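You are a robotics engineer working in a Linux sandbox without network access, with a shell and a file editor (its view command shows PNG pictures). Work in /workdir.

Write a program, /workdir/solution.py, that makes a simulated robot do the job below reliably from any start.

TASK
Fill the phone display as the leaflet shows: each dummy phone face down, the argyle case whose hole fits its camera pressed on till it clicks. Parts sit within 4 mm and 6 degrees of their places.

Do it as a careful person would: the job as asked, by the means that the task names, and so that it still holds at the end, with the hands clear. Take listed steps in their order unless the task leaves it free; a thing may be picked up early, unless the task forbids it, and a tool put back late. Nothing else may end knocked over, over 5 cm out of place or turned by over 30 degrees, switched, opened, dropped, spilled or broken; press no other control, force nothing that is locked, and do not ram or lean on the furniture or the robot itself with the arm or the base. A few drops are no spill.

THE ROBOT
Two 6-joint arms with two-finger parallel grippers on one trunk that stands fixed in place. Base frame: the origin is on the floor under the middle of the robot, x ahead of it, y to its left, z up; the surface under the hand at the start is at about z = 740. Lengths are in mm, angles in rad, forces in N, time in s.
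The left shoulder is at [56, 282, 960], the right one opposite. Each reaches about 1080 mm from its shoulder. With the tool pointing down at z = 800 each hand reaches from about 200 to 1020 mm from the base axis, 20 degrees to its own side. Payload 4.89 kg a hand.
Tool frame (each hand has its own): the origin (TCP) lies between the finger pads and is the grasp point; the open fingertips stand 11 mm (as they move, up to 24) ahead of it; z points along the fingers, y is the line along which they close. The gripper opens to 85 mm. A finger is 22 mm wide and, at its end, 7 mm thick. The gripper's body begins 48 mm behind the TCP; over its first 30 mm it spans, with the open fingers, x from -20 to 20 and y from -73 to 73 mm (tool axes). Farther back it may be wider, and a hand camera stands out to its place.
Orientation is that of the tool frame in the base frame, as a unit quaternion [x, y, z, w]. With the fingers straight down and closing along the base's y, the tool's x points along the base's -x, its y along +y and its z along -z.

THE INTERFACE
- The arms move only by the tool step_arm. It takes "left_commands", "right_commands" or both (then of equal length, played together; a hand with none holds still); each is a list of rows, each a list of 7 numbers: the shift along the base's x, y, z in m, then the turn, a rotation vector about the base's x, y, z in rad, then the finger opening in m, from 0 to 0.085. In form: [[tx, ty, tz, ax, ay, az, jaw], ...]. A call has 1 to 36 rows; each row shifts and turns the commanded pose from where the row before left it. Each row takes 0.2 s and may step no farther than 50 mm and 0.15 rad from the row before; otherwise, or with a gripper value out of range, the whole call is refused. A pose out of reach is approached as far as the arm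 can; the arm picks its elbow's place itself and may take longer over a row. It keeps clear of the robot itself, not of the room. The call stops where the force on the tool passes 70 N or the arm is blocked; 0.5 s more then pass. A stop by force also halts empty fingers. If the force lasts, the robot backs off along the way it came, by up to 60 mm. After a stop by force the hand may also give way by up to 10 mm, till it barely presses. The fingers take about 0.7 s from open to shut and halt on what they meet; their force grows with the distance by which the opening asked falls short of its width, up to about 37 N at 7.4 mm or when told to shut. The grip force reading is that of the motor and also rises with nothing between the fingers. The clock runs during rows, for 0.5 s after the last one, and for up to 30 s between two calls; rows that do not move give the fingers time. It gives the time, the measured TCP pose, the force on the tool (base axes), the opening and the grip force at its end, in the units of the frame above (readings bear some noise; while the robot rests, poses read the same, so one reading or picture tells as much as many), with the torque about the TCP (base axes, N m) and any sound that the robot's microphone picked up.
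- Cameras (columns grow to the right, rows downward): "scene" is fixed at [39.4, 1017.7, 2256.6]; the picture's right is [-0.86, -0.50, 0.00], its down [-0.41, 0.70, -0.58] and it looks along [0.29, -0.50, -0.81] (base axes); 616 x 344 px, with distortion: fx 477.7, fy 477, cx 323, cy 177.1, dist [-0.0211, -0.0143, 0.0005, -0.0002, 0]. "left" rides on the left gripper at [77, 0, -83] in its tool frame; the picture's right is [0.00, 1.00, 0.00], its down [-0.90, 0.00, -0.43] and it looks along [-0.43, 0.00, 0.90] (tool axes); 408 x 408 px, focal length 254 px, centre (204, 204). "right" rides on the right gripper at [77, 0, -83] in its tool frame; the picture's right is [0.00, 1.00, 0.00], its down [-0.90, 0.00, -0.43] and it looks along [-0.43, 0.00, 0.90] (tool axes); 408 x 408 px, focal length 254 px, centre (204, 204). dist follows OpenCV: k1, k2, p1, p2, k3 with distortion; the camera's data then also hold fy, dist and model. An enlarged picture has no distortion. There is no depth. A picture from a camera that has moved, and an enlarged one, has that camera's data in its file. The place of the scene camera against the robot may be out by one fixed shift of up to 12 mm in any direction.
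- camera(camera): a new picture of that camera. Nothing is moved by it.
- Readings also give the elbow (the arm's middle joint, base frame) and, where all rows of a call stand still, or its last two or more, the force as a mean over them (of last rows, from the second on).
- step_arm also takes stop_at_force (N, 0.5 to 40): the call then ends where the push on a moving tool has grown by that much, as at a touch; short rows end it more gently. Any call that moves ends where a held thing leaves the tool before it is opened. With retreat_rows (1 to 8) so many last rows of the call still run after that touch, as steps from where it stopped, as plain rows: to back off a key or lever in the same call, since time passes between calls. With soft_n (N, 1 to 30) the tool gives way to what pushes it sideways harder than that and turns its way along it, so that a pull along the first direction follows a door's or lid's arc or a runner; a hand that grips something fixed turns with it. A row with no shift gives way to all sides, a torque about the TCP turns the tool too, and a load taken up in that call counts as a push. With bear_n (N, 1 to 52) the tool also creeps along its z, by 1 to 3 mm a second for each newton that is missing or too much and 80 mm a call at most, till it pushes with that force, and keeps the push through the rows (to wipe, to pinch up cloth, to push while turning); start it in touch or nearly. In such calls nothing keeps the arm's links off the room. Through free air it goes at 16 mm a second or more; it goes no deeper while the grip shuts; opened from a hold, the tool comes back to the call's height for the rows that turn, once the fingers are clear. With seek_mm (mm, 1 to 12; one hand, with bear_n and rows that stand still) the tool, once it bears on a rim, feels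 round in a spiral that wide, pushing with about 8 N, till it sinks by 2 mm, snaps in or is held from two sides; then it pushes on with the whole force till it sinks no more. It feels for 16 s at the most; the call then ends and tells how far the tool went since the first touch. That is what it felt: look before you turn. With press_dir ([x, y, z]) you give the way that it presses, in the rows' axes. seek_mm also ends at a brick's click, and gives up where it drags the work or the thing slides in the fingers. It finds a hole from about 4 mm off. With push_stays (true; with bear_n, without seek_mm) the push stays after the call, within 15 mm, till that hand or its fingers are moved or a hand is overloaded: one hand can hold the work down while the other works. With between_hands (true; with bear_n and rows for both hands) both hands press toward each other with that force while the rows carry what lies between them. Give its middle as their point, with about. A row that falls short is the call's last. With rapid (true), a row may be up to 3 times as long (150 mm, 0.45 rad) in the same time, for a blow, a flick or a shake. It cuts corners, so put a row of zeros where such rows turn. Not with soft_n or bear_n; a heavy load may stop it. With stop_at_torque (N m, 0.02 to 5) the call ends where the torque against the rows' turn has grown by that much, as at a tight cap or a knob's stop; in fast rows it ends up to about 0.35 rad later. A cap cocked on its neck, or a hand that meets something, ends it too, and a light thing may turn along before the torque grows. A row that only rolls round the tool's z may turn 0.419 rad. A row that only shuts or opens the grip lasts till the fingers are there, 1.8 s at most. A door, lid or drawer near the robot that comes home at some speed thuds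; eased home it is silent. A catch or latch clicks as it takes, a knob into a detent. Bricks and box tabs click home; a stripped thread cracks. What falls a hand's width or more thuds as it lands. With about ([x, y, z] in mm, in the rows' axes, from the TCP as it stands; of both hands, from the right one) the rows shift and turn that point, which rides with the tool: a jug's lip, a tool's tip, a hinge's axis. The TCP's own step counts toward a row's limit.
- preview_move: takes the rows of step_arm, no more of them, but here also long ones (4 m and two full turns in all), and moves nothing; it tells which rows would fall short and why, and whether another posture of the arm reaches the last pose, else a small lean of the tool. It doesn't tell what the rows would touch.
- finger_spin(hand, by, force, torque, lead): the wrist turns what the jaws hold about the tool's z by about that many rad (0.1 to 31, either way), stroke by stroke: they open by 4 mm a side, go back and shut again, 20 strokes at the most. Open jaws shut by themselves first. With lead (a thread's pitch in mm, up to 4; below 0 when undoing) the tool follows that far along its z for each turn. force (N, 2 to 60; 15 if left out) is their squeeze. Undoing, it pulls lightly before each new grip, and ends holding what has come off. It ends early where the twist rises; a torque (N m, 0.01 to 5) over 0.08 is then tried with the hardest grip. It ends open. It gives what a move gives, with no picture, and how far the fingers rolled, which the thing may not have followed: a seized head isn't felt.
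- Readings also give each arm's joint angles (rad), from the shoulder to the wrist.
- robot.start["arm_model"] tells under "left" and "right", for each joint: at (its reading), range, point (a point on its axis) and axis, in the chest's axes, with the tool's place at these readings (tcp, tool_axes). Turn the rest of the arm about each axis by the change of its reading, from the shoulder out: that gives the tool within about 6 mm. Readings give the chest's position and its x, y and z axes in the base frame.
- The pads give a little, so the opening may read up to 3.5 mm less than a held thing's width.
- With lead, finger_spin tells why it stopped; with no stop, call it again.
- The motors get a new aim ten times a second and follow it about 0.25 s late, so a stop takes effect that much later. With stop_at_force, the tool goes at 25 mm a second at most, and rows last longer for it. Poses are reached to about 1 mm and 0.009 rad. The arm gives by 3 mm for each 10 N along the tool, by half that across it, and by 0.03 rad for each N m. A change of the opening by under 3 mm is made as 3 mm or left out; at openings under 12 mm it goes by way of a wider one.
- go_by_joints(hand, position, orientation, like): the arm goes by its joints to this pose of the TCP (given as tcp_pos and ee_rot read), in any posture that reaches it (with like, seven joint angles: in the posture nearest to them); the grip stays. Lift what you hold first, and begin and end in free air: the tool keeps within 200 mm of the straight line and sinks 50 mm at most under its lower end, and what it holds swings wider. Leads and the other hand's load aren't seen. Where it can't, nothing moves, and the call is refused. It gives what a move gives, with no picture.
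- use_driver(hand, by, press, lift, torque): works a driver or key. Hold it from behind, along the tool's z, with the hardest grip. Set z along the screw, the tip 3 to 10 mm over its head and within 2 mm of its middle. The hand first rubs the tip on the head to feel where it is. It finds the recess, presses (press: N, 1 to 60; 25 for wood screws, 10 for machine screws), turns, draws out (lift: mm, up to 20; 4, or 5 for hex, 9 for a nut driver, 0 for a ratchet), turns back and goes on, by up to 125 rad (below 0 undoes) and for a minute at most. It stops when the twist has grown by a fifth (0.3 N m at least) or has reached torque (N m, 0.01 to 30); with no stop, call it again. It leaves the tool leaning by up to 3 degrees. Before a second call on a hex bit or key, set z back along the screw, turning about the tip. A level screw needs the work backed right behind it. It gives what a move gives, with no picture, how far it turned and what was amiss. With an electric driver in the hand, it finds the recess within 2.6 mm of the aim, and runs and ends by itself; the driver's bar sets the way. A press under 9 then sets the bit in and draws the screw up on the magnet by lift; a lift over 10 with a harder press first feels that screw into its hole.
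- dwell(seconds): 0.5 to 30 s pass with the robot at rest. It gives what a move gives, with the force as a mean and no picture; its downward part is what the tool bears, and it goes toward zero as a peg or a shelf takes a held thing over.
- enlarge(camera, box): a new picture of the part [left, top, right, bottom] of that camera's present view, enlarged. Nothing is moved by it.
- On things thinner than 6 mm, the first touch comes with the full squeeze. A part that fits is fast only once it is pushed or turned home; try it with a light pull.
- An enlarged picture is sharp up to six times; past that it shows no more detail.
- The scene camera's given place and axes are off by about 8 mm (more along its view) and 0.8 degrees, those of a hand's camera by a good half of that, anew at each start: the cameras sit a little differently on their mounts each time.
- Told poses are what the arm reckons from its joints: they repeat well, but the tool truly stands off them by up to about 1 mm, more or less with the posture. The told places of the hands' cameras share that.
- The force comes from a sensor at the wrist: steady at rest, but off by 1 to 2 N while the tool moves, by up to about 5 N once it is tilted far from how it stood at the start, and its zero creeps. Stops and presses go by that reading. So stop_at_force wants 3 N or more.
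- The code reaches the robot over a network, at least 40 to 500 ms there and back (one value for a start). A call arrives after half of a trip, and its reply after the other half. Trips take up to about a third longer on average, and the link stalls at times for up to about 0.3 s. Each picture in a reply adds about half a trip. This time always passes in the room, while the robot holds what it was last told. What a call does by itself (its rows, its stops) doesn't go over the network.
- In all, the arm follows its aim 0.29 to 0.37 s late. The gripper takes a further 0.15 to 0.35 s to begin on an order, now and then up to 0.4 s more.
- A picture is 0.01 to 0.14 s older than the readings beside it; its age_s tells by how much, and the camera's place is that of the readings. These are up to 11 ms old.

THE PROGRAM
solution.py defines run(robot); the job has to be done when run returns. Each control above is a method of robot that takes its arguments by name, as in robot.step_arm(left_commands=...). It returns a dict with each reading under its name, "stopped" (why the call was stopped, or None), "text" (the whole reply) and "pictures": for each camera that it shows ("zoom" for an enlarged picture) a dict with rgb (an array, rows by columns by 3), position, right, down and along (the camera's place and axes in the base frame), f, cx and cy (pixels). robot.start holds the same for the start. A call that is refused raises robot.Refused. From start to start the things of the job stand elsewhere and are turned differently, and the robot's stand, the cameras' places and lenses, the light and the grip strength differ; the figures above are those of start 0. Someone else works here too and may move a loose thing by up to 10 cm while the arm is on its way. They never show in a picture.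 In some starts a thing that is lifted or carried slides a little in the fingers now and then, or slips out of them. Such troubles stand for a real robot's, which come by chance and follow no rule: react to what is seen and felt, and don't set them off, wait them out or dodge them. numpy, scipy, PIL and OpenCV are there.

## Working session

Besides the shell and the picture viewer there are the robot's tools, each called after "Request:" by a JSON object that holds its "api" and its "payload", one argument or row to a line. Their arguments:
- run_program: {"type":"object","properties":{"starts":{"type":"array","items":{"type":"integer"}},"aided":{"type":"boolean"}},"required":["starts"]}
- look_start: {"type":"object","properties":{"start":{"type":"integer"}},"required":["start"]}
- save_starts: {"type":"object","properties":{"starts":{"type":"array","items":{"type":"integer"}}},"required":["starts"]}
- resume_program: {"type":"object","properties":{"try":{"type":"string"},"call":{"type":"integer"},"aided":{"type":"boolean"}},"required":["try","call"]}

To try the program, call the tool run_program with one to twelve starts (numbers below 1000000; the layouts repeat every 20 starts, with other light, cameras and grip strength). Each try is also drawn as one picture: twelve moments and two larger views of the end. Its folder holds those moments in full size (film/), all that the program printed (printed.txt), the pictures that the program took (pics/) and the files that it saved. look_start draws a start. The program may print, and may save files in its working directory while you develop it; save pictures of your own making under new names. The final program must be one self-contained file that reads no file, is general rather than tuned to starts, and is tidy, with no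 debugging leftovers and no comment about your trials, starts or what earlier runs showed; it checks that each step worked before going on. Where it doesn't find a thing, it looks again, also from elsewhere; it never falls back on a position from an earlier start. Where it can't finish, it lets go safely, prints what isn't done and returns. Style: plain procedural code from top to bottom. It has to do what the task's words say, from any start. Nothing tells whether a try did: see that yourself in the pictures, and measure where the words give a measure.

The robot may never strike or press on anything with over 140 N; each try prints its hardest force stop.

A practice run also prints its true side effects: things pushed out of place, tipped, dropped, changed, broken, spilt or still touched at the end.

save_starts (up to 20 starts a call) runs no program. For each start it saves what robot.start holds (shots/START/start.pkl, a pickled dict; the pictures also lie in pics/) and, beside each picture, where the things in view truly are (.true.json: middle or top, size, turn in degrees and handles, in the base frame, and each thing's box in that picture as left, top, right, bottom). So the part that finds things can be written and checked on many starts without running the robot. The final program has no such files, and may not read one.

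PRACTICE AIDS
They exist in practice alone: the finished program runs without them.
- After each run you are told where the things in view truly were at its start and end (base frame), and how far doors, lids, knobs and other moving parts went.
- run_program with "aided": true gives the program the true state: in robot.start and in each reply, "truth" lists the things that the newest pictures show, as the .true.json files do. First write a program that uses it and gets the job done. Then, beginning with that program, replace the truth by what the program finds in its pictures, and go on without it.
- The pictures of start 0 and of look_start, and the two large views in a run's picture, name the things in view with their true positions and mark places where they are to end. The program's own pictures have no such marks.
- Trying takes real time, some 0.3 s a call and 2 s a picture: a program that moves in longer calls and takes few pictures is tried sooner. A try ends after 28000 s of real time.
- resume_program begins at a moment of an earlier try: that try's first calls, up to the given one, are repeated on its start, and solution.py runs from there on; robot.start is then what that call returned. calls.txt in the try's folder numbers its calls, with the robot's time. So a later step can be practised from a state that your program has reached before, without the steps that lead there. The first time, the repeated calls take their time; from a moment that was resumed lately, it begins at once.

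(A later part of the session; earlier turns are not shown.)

Request:
{"api": "run_program", "payload": {
  "starts": [9],
  "aided": true
}}

```text
start 9: the program ran to its end; ended at 755 s after 460 calls; force stops 0; side effects: none; picture: runs/016_start9/film.png
truly, at the start (base frame, mm): white dummy phone middle [403.0, 247.0, 755.0], turned -87.0 degrees; gold dummy phone middle [313.0, 539.0, 752.0], turned 179.0 degrees; black dummy phone middle [403.0, 161.0, 755.0], turned -92.0 degrees; green dummy phone middle [403.0, 419.0, 755.0], turned -93.0 degrees; red dummy phone middle [403.0, 333.0, 755.0], turned -89.0 degrees; small grey argyle case middle [403.0, -103.0, 754.0], turned -87.0 degrees; small blue argyle case middle [382.0, -310.0, 754.0], turned 165.0 degrees; small pink argyle case middle [403.0, 69.0, 754.0], turned -92.0 degrees; small purple argyle case middle [403.0, -189.0, 754.0], turned -91.0 degrees; small clear argyle case middle [403.0, -17.0, 754.0], turned -88.0 degrees; leaflet middle [790.0, 115.0, 873.0], turned -90.0 degrees; phone display middle [573.0, 115.0, 755.0], turned -90.0 degrees; phone work mat middle [495.0, 115.0, 744.0], turned -90.0 degrees; purple t-shirt middle [818.0, -468.0, 784.0], its own corners (two of the hem, then the upper outer ends) [[912.0, -460.0, 743.0], [808.0, -487.0, 742.0], [899.0, -339.0, 752.0], [887.0, -527.0, 741.0]], the middle of its top edge [708.0, -436.0, 744.0], 12% lying open
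truly, at the end (base frame, mm): gold dummy phone middle [580.0, 201.0, 764.0], turned -90.0 degrees; black dummy phone middle [580.0, 115.0, 764.0], turned -90.0 degrees; green dummy phone middle [580.0, 31.0, 764.0], turned -90.0 degrees; red dummy phone middle [580.0, -54.0, 764.0], turned -90.0 degrees; small grey argyle case middle [580.0, 285.0, 764.0], turned -90.0 degrees; small blue argyle case middle [580.0, 201.0, 764.0], turned -90.0 degrees; small pink argyle case middle [580.0, 115.0, 764.0], turned -90.0 degrees; small purple argyle case middle [580.0, 31.0, 764.0], turned -90.0 degrees; small clear argyle case middle [580.0, -54.0, 764.0], turned -90.0 degrees

#401 grip    purple case  (580.0 29.8 797.9) h-0.1 s0.1 err(0.0 -0.2 0.4) dh-0.1 T0 rel(0.2 -0.1 -0.0 0.0 -0.0 -0.0) 0.80 0.80 0.73 [0.7  0.74 0.7  0.75 0.44]
#401 display display      (572.7 114.7 758.3) h-0.4 s0.0 err(-0.3 -0.3 1.0) dh-0.4 T0 
#403 grip    purple case  (578.4 30.5 778.5) h-0.7 s0.2 err(-0.6 -0.5 -0.0) dh-0.7 T0 rel(-0.2 -0.2 -0.6 0.1 0.2 -0.0) 0.77 0.77 0.72 [0.72 0.74 0.63 0.74 0.4 ]
#403 display display      (572.8 114.7 758.2) h-0.3 s0.0 err(-0.2 -0.3 0.9) dh-0.3 T0 
#406 laid    purple case  (579.4 29.8 758.4) h-0.5 s0.2 rel(0.4 -0.3 0.2 0.0 0.2 -0.1) True
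#411 pocket  purple case  (579.1 30.1 758.7) h-0.6 s0.0 err(0.1 0.1 0.2) dh-0.6 T0 rel(-0.2 0.5 0.2 0.0 0.0 -0.2) 0.66 0.70 0.36 1.08
#416 touch   purple case  (579.3 28.9 795.4) h-0.3 s0.2 rel(0.0 -0.7 1.2 -0.1 -0.1 -0.0) 
#417 pressed purple case  (579.8 29.5 793.4) h-0.5 s0.2 rel(-0.5 -0.1 3.2 0.1 -0.1 0.1) True
#421 pocket  red phone    (579.3 -55.0 757.1) h-0.2 s0.1 err(-0.7 -0.0 0.1) dh-0.2 T0 rel(0.2 0.4 -1.1 0.0 0.1 0.2) 0.81 0.81 0.27 3.39
#429 inspect clear case   (402.0 -17.4 748.3) h1.5 s0.0 err(-1.0 -0.4 0.8) dh-0.5 T0 rel(-0.2 -0.3 -0.7 0.0 -1.1 0.3) 0.37 0.37 0.38
#433 confirm clear case   (403.1 -17.8 748.1) h1.1 s0.0 err(0.1 -0.8 0.6) dh-0.9 T0 rel(1.1 -0.5 -0.3 0.0 0.0 -0.5) 0.35 0.37 0.12 0.17
#433 way     clear case   (579.2 -55.1 758.2) h-0.3 s0.0 rel(-0.0 0.0 21.7 0.0 180.0 0.0) 1.49 right [26. 26.] True
#439 grip    clear case   (402.3 -17.9 798.3) h2.0 s0.2 err(-0.8 -0.9 0.8) dh-0.0 T0 rel(0.7 -0.4 0.1 0.1 -0.1 0.3) 0.48 0.48 0.48 [0.44 0.43 0.38 0.43 0.26]
#441 grip    clear case   (579.3 -55.7 798.2) h-0.7 s0.2 err(-0.7 -0.7 0.7) dh0.3 T0 rel(-0.0 -0.3 0.4 -0.0 0.1 -0.0) 0.46 0.46 0.48 [0.24 0.4  0.63 0.44 0.13]
#441 display display      (573.5 114.5 758.5) h-0.4 s0.0 err(0.5 -0.5 1.2) dh-0.4 T0 
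#443 grip    clear case   (579.4 -54.9 778.2) h-0.2 s0.5 err(-0.6 -0.9 0.7) dh-0.2 T0 rel(-0.3 0.3 -0.4 -0.0 0.2 -0.0) 0.49 0.49 0.47 [0.15 0.43 0.63 0.48 0.34]
#443 display display      (573.1 114.8 758.2) h-0.3 s0.0 err(0.1 -0.2 1.0) dh-0.3 T0 
#445 laid    clear case   (578.9 -54.8 765.8) h-0.1 s0.1 rel(-0.3 0.1 7.6 0.1 0.0 0.1) True
#450 pocket  clear case   (579.1 -54.5 759.0) h0.1 s0.0 err(-0.9 -0.5 0.5) dh0.1 T0 rel(-0.1 0.8 0.8 0.0 -0.0 0.5) 0.00 0.58 5.94 0.57
#455 touch   clear case   (579.9 -55.6 795.4) h-0.3 s0.2 rel(-0.7 -0.3 0.9 -0.0 -0.2 -0.1) 
#456 pressed clear case   (580.2 -55.6 793.6) h-0.3 s0.4 rel(-1.0 -0.3 2.7 -0.1 -0.3 -0.1) True
CPU 96.1
```

```bash
cd /workdir && grep -v -E "survey|display  " runs/016_start9/printed.txt | cut -c1-200 | awk '{$3="";print}' | sed -n 1,200p | grep -E "confirm|way|laid|pocket|touch|pressed|trying|inspect"
```

```text
#48 inspect  phone (402.4 246.7 747.1) h2.9 s0.0 err(-0.6 -0.3 -0.9) dh-0.1 T0 rel(-0.0 0.0 0.4 0.2 -0.1 0.0) 0.74 0.57 0.73
#52 confirm  phone (402.5 247.4 747.1) h2.7 s0.0 err(-26.5 16.4 -0.9) dh0.7 T0 rel(0.1 0.8 -0.0 -0.0 0.0 -0.1) 0.03 0.09 0.82 0.03
white phone:  does not lie as it did; trying again
#61 inspect  phone (428.5 230.1 747.5) h2.2 s0.1 err(-0.5 -0.9 -0.5) dh0.2 T0 rel(0.3 -0.0 -0.1 0.3 -0.1 0.0) 0.59 0.57 0.74
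#65 confirm  phone (428.3 229.9 747.7) h2.1 s0.0 err(-0.7 -1.1 -0.3) dh0.1 T0 rel(-0.2 -0.1 0.2 0.0 -0.1 -0.0) 0.63 0.67 0.41 1.10
#65 way  phone (580.9 284.4 758.3) h-0.4 s0.0 rel(-0.0 0.0 22.6 0.0 180.0 0.0) 54.00 left [26. 2.] True
#79 laid  phone (579.3 284.6 756.8) h-0.4 s0.2 rel(0.0 0.4 -0.8 0.0 -0.2 -0.3) True
#84 pocket  phone (579.4 284.7 756.6) h-0.6 s0.0 err(-0.6 -0.3 -0.4) dh-0.6 T0 rel(0.1 0.3 -0.7 -0.0 -0.0 -0.5) 0.69 0.65 0.28 1.55
#92 inspect  phone (314.0 538.7 744.5) h-91.0 s11.3 err(-0.3 -0.2 -0.6) dh-0.0 T11 rel(0.0 -0.4 0.3 -5.7 1.3 -0.4) 0.60 0.54 0.70
#96 confirm  phone (314.2 538.7 744.7) h-91.0 s11.3 err(-0.1 -0.2 -0.4) dh-0.0 T11 rel(0.0 0.2 0.2 -0.0 0.0 0.0) 0.12 0.49 1.30 1.66
#96 way  phone (579.2 199.4 757.3) h-0.1 s0.0 rel(-6.9 0.0 25.1 0.0 160.0 0.0) 47.75 left [26. 26.] True
#110 laid  phone (579.6 200.0 756.8) h-0.2 s0.3 rel(-0.0 0.8 -0.5 -0.2 -0.2 -0.1) True
#115 pocket  phone (579.6 200.6 756.9) h-0.4 s0.0 err(-0.4 -0.4 -0.1) dh-0.4 T0 rel(0.2 1.1 -0.6 -0.0 0.0 -0.3) 0.74 0.76 0.32 2.11
#123 inspect  phone (402.7 160.6 747.8) h-2.1 s0.1 err(-0.3 -0.4 -0.2) dh-0.1 T0 rel(0.1 0.0 0.4 0.2 0.3 -0.1) 0.72 0.63 0.65
#127 confirm  phone (402.7 160.3 747.5) h-2.2 s0.1 err(-0.3 -0.7 -0.5) dh-0.2 T0 rel(-0.0 -0.4 -0.3 -0.0 0.1 -0.0) 0.66 0.73 0.33 0.78
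#127 way  phone (579.2 114.4 757.5) h-0.1 s0.0 rel(-0.0 0.0 22.6 0.0 180.0 0.0) 54.00 left [ 2. 26.] True
#141 laid  phone (579.9 114.2 757.3) h-0.1 s0.4 rel(0.1 -0.3 -0.2 -0.4 -0.0 -0.0) True
#146 pocket  phone (579.3 114.5 756.5) h0.0 s0.0 err(-0.7 -0.5 -0.5) dh0.0 T0 rel(-0.4 0.0 -0.9 -0.0 0.0 0.1) 0.70 0.79 0.32 0.80
#154 inspect  phone (402.7 418.3 747.7) h-3.2 s0.1 err(-0.3 -0.7 -0.3) dh-0.2 T0 rel(-0.1 0.1 0.7 -0.4 0.9 -0.1) 0.74 0.71 0.69
#158 confirm  phone (402.8 418.3 747.5) h-3.1 s0.1 err(-0.2 -0.7 -0.5) dh-0.1 T0 rel(0.1 -0.0 -0.2 -0.0 0.1 0.1) 0.72 0.75 0.31 1.41
#158 way  phone (579.5 29.5 757.4) h-0.1 s0.0 rel(-0.0 0.0 22.6 0.0 180.0 0.0) 0.00 left [26. 26.] True
#172 laid  phone (579.3 29.8 756.9) h-0.1 s0.2 rel(-0.3 0.5 -0.6 0.2 0.0 0.1) True
#177 pocket  phone (579.3 30.0 756.4) h-0.3 s0.1 err(0.3 0.0 -0.6) dh-0.3 T0 rel(-0.2 0.6 -0.9 -0.0 0.1 -0.2) 0.75 0.79 0.31 1.53
#185 inspect  phone (402.8 332.5 747.5) h0.8 s0.0 err(-0.2 -0.5 -0.5) dh-0.2 T0 rel(-0.1 -0.2 0.3 -0.6 -0.4 -0.0) 0.84 0.82 0.68
#189 confirm  phone (403.1 332.3 747.3) h0.9 s0.1 err(0.1 -0.7 -0.7) dh-0.1 T0 rel(0.3 -0.3 -0.2 -0.0 0.1 0.1) 0.73 0.81 0.40 2.98
#189 way  phone (579.3 -55.6 757.3) h-0.1 s0.0 rel(-0.0 0.0 22.6 0.0 180.0 0.0) 0.45 left [26. 26.] True
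#203 laid  phone (579.4 -55.4 756.6) h0.1 s0.3 rel(-0.1 0.2 -1.0 -0.0 0.3 0.2) True
#208 pocket  phone (579.7 -55.3 756.6) h0.0 s0.0 err(-0.3 -0.3 -0.4) dh0.0 T0 rel(0.0 0.3 -1.0 0.0 0.0 0.2) 0.85 0.85 0.22 3.12
#210 pocket  phone (579.5 284.9 756.5) h-0.5 s0.0 err(-0.5 -0.1 -0.5) dh-0.5 T0 rel(0.1 0.3 -0.8 -0.0 -0.0 -0.4) 0.71 0.66 0.25 1.57
grey case:  was not where it had been; trying again
#219 pocket  phone (579.7 284.7 756.9) h-0.5 s0.0 err(-0.3 -0.3 -0.1) dh-0.5 T0 rel(0.1 0.3 -0.7 0.0 0.0 -0.4) 0.70 0.66 0.26 1.52
#227 inspect  case (584.6 86.7 757.8) h-167.9 s5.6 err(181.5 190.3 10.3) dh-170.9 T0 rel(-0.6 -1.7 -8.2 -5.4 3.6 -1.5) 0.13 0.09 0.12
#231 confirm  case (584.8 87.3 757.6) h-168.0 s5.6 err(181.7 190.9 10.1) dh-171.0 T0 rel(-0.3 -0.5 -0.1 -0.0 0.0 -0.1) 0.04 0.28 1.30 0.09
#231 way  case (579.7 284.6 757.6) h-0.4 s0.0 rel(-0.0 0.0 21.7 0.0 180.0 0.0) 108.00 left [2. 2.] True
grey case:  finger met something on the way down; trying again
#238 pocket  phone (579.8 284.6 756.6) h-0.5 s0.0 err(-0.2 -0.4 -0.4) dh-0.5 T0 rel(0.1 0.3 -0.7 -0.0 0.0 -0.4) 0.72 0.66 0.22 1.58
grey case:  was not where it had been; trying again
#256 pocket  phone (579.5 284.8 757.6) h-0.7 s0.1 err(-0.5 -0.2 0.6) dh-0.7 T0 rel(0.4 0.3 -0.7 -0.0 0.1 -0.4) 0.57 0.53 0.36 1.09
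#264 inspect  case (402.4 -103.3 748.1) h2.7 s0.0 err(-0.6 -0.3 0.6) dh-0.3 T0 rel(-0.1 -0.2 -0.5 0.1 -0.3 0.1) 0.59 0.63 0.53
#268 confirm  case (402.4 -103.6 747.9) h2.7 s0.0 err(-0.6 -0.6 0.4) dh-0.3 T0 rel(-0.0 -0.3 -0.2 0.0 0.0 -0.0) 0.48 0.68 0.16 0.18
#268 way  case (579.4 284.7 758.3) h-0.6 s0.0 rel(-0.0 0.0 21.7 0.0 180.0 0.0) 4.44 right [26. 26.] True
#282 laid  case (579.6 284.4 758.5) h-0.9 s0.4 rel(0.1 -0.2 0.5 0.4 -0.2 -0.2) True
#287 pocket  case (580.1 284.7 757.5) h-0.8 s0.1 err(0.1 -0.3 -1.0) dh0.2 T0 rel(0.8 -0.1 -0.7 0.0 0.1 -0.5) 0.53 0.66 0.14 0.24
#292 touch  case (579.9 284.5 795.0) h-0.3 s0.2 rel(-0.6 -0.3 1.3 -0.0 -0.2 0.0)
#293 pressed  case (580.3 285.1 793.4) h-0.3 s0.3 rel(-1.0 0.3 2.9 0.1 -0.2 0.0) True
#297 pocket  phone (579.5 200.9 757.2) h-0.6 s0.1 err(-0.5 -0.1 0.2) dh-0.6 T0 rel(0.3 1.2 -0.8 -0.0 0.1 -0.2) 0.61 0.72 0.52 2.14
#305 inspect  case (381.5 -310.4 747.8) h-105.0 s0.0 err(-0.5 -0.4 0.3) dh-0.0 T0 rel(0.2 -0.5 -1.4 -2.3 0.5 -0.1) 0.83 0.85 0.73
#309 confirm  case (381.0 -311.1 747.3) h-105.1 s0.2 err(-1.0 -1.1 -0.2) dh-0.1 T0 rel(0.8 -0.3 -0.5 0.0 -0.1 -0.1) 0.80 0.81 0.26 2.35
#309 way  case (579.4 200.5 758.0) h-0.5 s0.0 rel(-0.0 0.0 21.7 0.0 180.0 0.0) 3.16 right [26. 26.] True
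#323 laid  case (579.3 200.5 765.1) h-0.6 s0.4 rel(0.1 0.2 6.9 0.4 0.1 -0.1) True
#328 pocket  case (578.8 200.6 757.8) h-0.7 s0.0 err(-0.2 -0.4 -0.7) dh-0.7 T0 rel(-0.3 1.0 -0.2 0.0 -0.0 -0.4) 0.64 0.79 0.54 3.52
#333 touch  case (579.2 200.4 795.4) h-0.2 s0.2 rel(-0.1 0.8 0.7 -0.1 0.1 -0.1)
#334 pressed  case (579.9 200.5 793.5) h-0.2 s0.3 rel(-0.8 0.9 2.6 0.1 0.2 -0.1) True
#338 pocket  phone (578.9 114.9 756.7) h-0.2 s0.0 err(-1.1 -0.1 -0.3) dh-0.2 T0 rel(-0.3 0.1 -1.5 -0.0 0.0 0.2) 0.61 0.72 0.45 0.89
#347 inspect  case (402.7 68.7 747.9) h-2.1 s0.1 err(-0.3 -0.3 0.4) dh-0.1 T0 rel(-0.2 0.1 -0.6 -0.5 0.1 -0.1) 0.84 0.82 0.80
#351 confirm  case (402.6 68.5 747.5) h-2.1 s0.1 err(-0.4 -0.5 0.0) dh-0.1 T0 rel(-0.1 -0.2 -0.4 0.0 -0.0 -0.0) 0.80 0.77 0.17 1.68
#351 way  case (579.0 114.8 758.2) h-0.3 s0.0 rel(-0.0 0.0 21.7 0.0 180.0 0.0) 0.00 left [26. 26.] True
#365 laid  case (579.3 113.9 757.9) h-0.2 s0.2 rel(-0.2 -0.4 0.6 -0.2 0.1 -0.3) True
#370 pocket  case (579.2 114.7 758.0) h-0.2 s0.0 err(0.2 -0.3 -0.5) dh-0.2 T0 rel(-0.6 0.0 0.5 -0.0 0.0 -0.1) 0.79 0.77 0.18 1.69
#375 touch  case (580.3 115.1 795.4) h0.2 s0.1 rel(-0.5 0.4 0.3 0.1 -0.0 -0.4)
#376 pressed  case (580.8 114.9 793.7) h0.2 s0.2 rel(-1.0 0.2 2.0 -0.0 -0.2 -0.4) True
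#380 pocket  phone (579.2 30.2 756.8) h-0.3 s0.1 err(-0.8 -0.8 -0.2) dh-0.3 T0 rel(-0.4 0.6 -0.7 -0.0 0.1 -0.2) 0.74 0.78 0.32 1.54
#389 inspect  case (402.5 -189.2 748.4) h-1.3 s0.0 err(-0.5 -0.2 0.9) dh-0.3 T0 rel(-0.0 -0.1 -0.6 0.3 -0.4 0.0) 0.73 0.72 0.68
#393 confirm  case (402.8 -189.6 748.0) h-1.4 s0.0 err(-0.2 -0.6 0.5) dh-0.4 T0 rel(0.3 -0.4 -0.4 0.0 -0.0 -0.1) 0.71 0.64 0.06 1.04
#393 way  case (579.3 30.1 757.6) h-0.3 s0.0 rel(-0.0 0.0 21.7 0.0 180.0 0.0) 0.00 right [26. 26.] True
#406 laid  case (579.4 29.8 758.4) h-0.5 s0.2 rel(0.4 -0.3 0.2 0.0 0.2 -0.1) True
#411 pocket  case (579.1 30.1 758.7) h-0.6 s0.0 err(0.1 0.1 0.2) dh-0.6 T0 rel(-0.2 0.5 0.2 0.0 0.0 -0.2) 0.66 0.70 0.36 1.08
#416 touch  case (579.3 28.9 795.4) h-0.3 s0.2 rel(0.0 -0.7 1.2 -0.1 -0.1 -0.0)
#417 pressed  case (579.8 29.5 793.4) h-0.5 s0.2 rel(-0.5 -0.1 3.2 0.1 -0.1 0.1) True
#421 pocket  phone (579.3 -55.0 757.1) h-0.2 s0.1 err(-0.7 -0.0 0.1) dh-0.2 T0 rel(0.2 0.4 -1.1 0.0 0.1 0.2) 0.81 0.81 0.27 3.39
#429 inspect  case (402.0 -17.4 748.3) h1.5 s0.0 err(-1.0 -0.4 0.8) dh-0.5 T0 rel(-0.2 -0.3 -0.7 0.0 -1.1 0.3) 0.37 0.37 0.38
#433 confirm  case (403.1 -17.8 748.1) h1.1 s0.0 err(0.1 -0.8 0.6) dh-0.9 T0 rel(1.1 -0.5 -0.3 0.0 0.0 -0.5) 0.35 0.37 0.12 0.17
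#433 way  case (579.2 -55.1 758.2) h-0.3 s0.0 rel(-0.0 0.0 21.7 0.0 180.0 0.0) 1.49 right [26. 26.] True
#445 laid  case (578.9 -54.8 765.8) h-0.1 s0.1 rel(-0.3 0.1 7.6 0.1 0.0 0.1) True
#450 pocket  case (579.1 -54.5 759.0) h0.1 s0.0 err(-0.9 -0.5 0.5) dh0.1 T0 rel(-0.1 0.8 0.8 0.0 -0.0 0.5) 0.00 0.58 5.94 0.57
#455 touch  case (579.9 -55.6 795.4) h-0.3 s0.2 rel(-0.7 -0.3 0.9 -0.0 -0.2 -0.1)
#456 pressed  case (580.2 -55.6 793.6) h-0.3 s0.4 rel(-1.0 -0.3 2.7 -0.1 -0.3 -0.1) True
```

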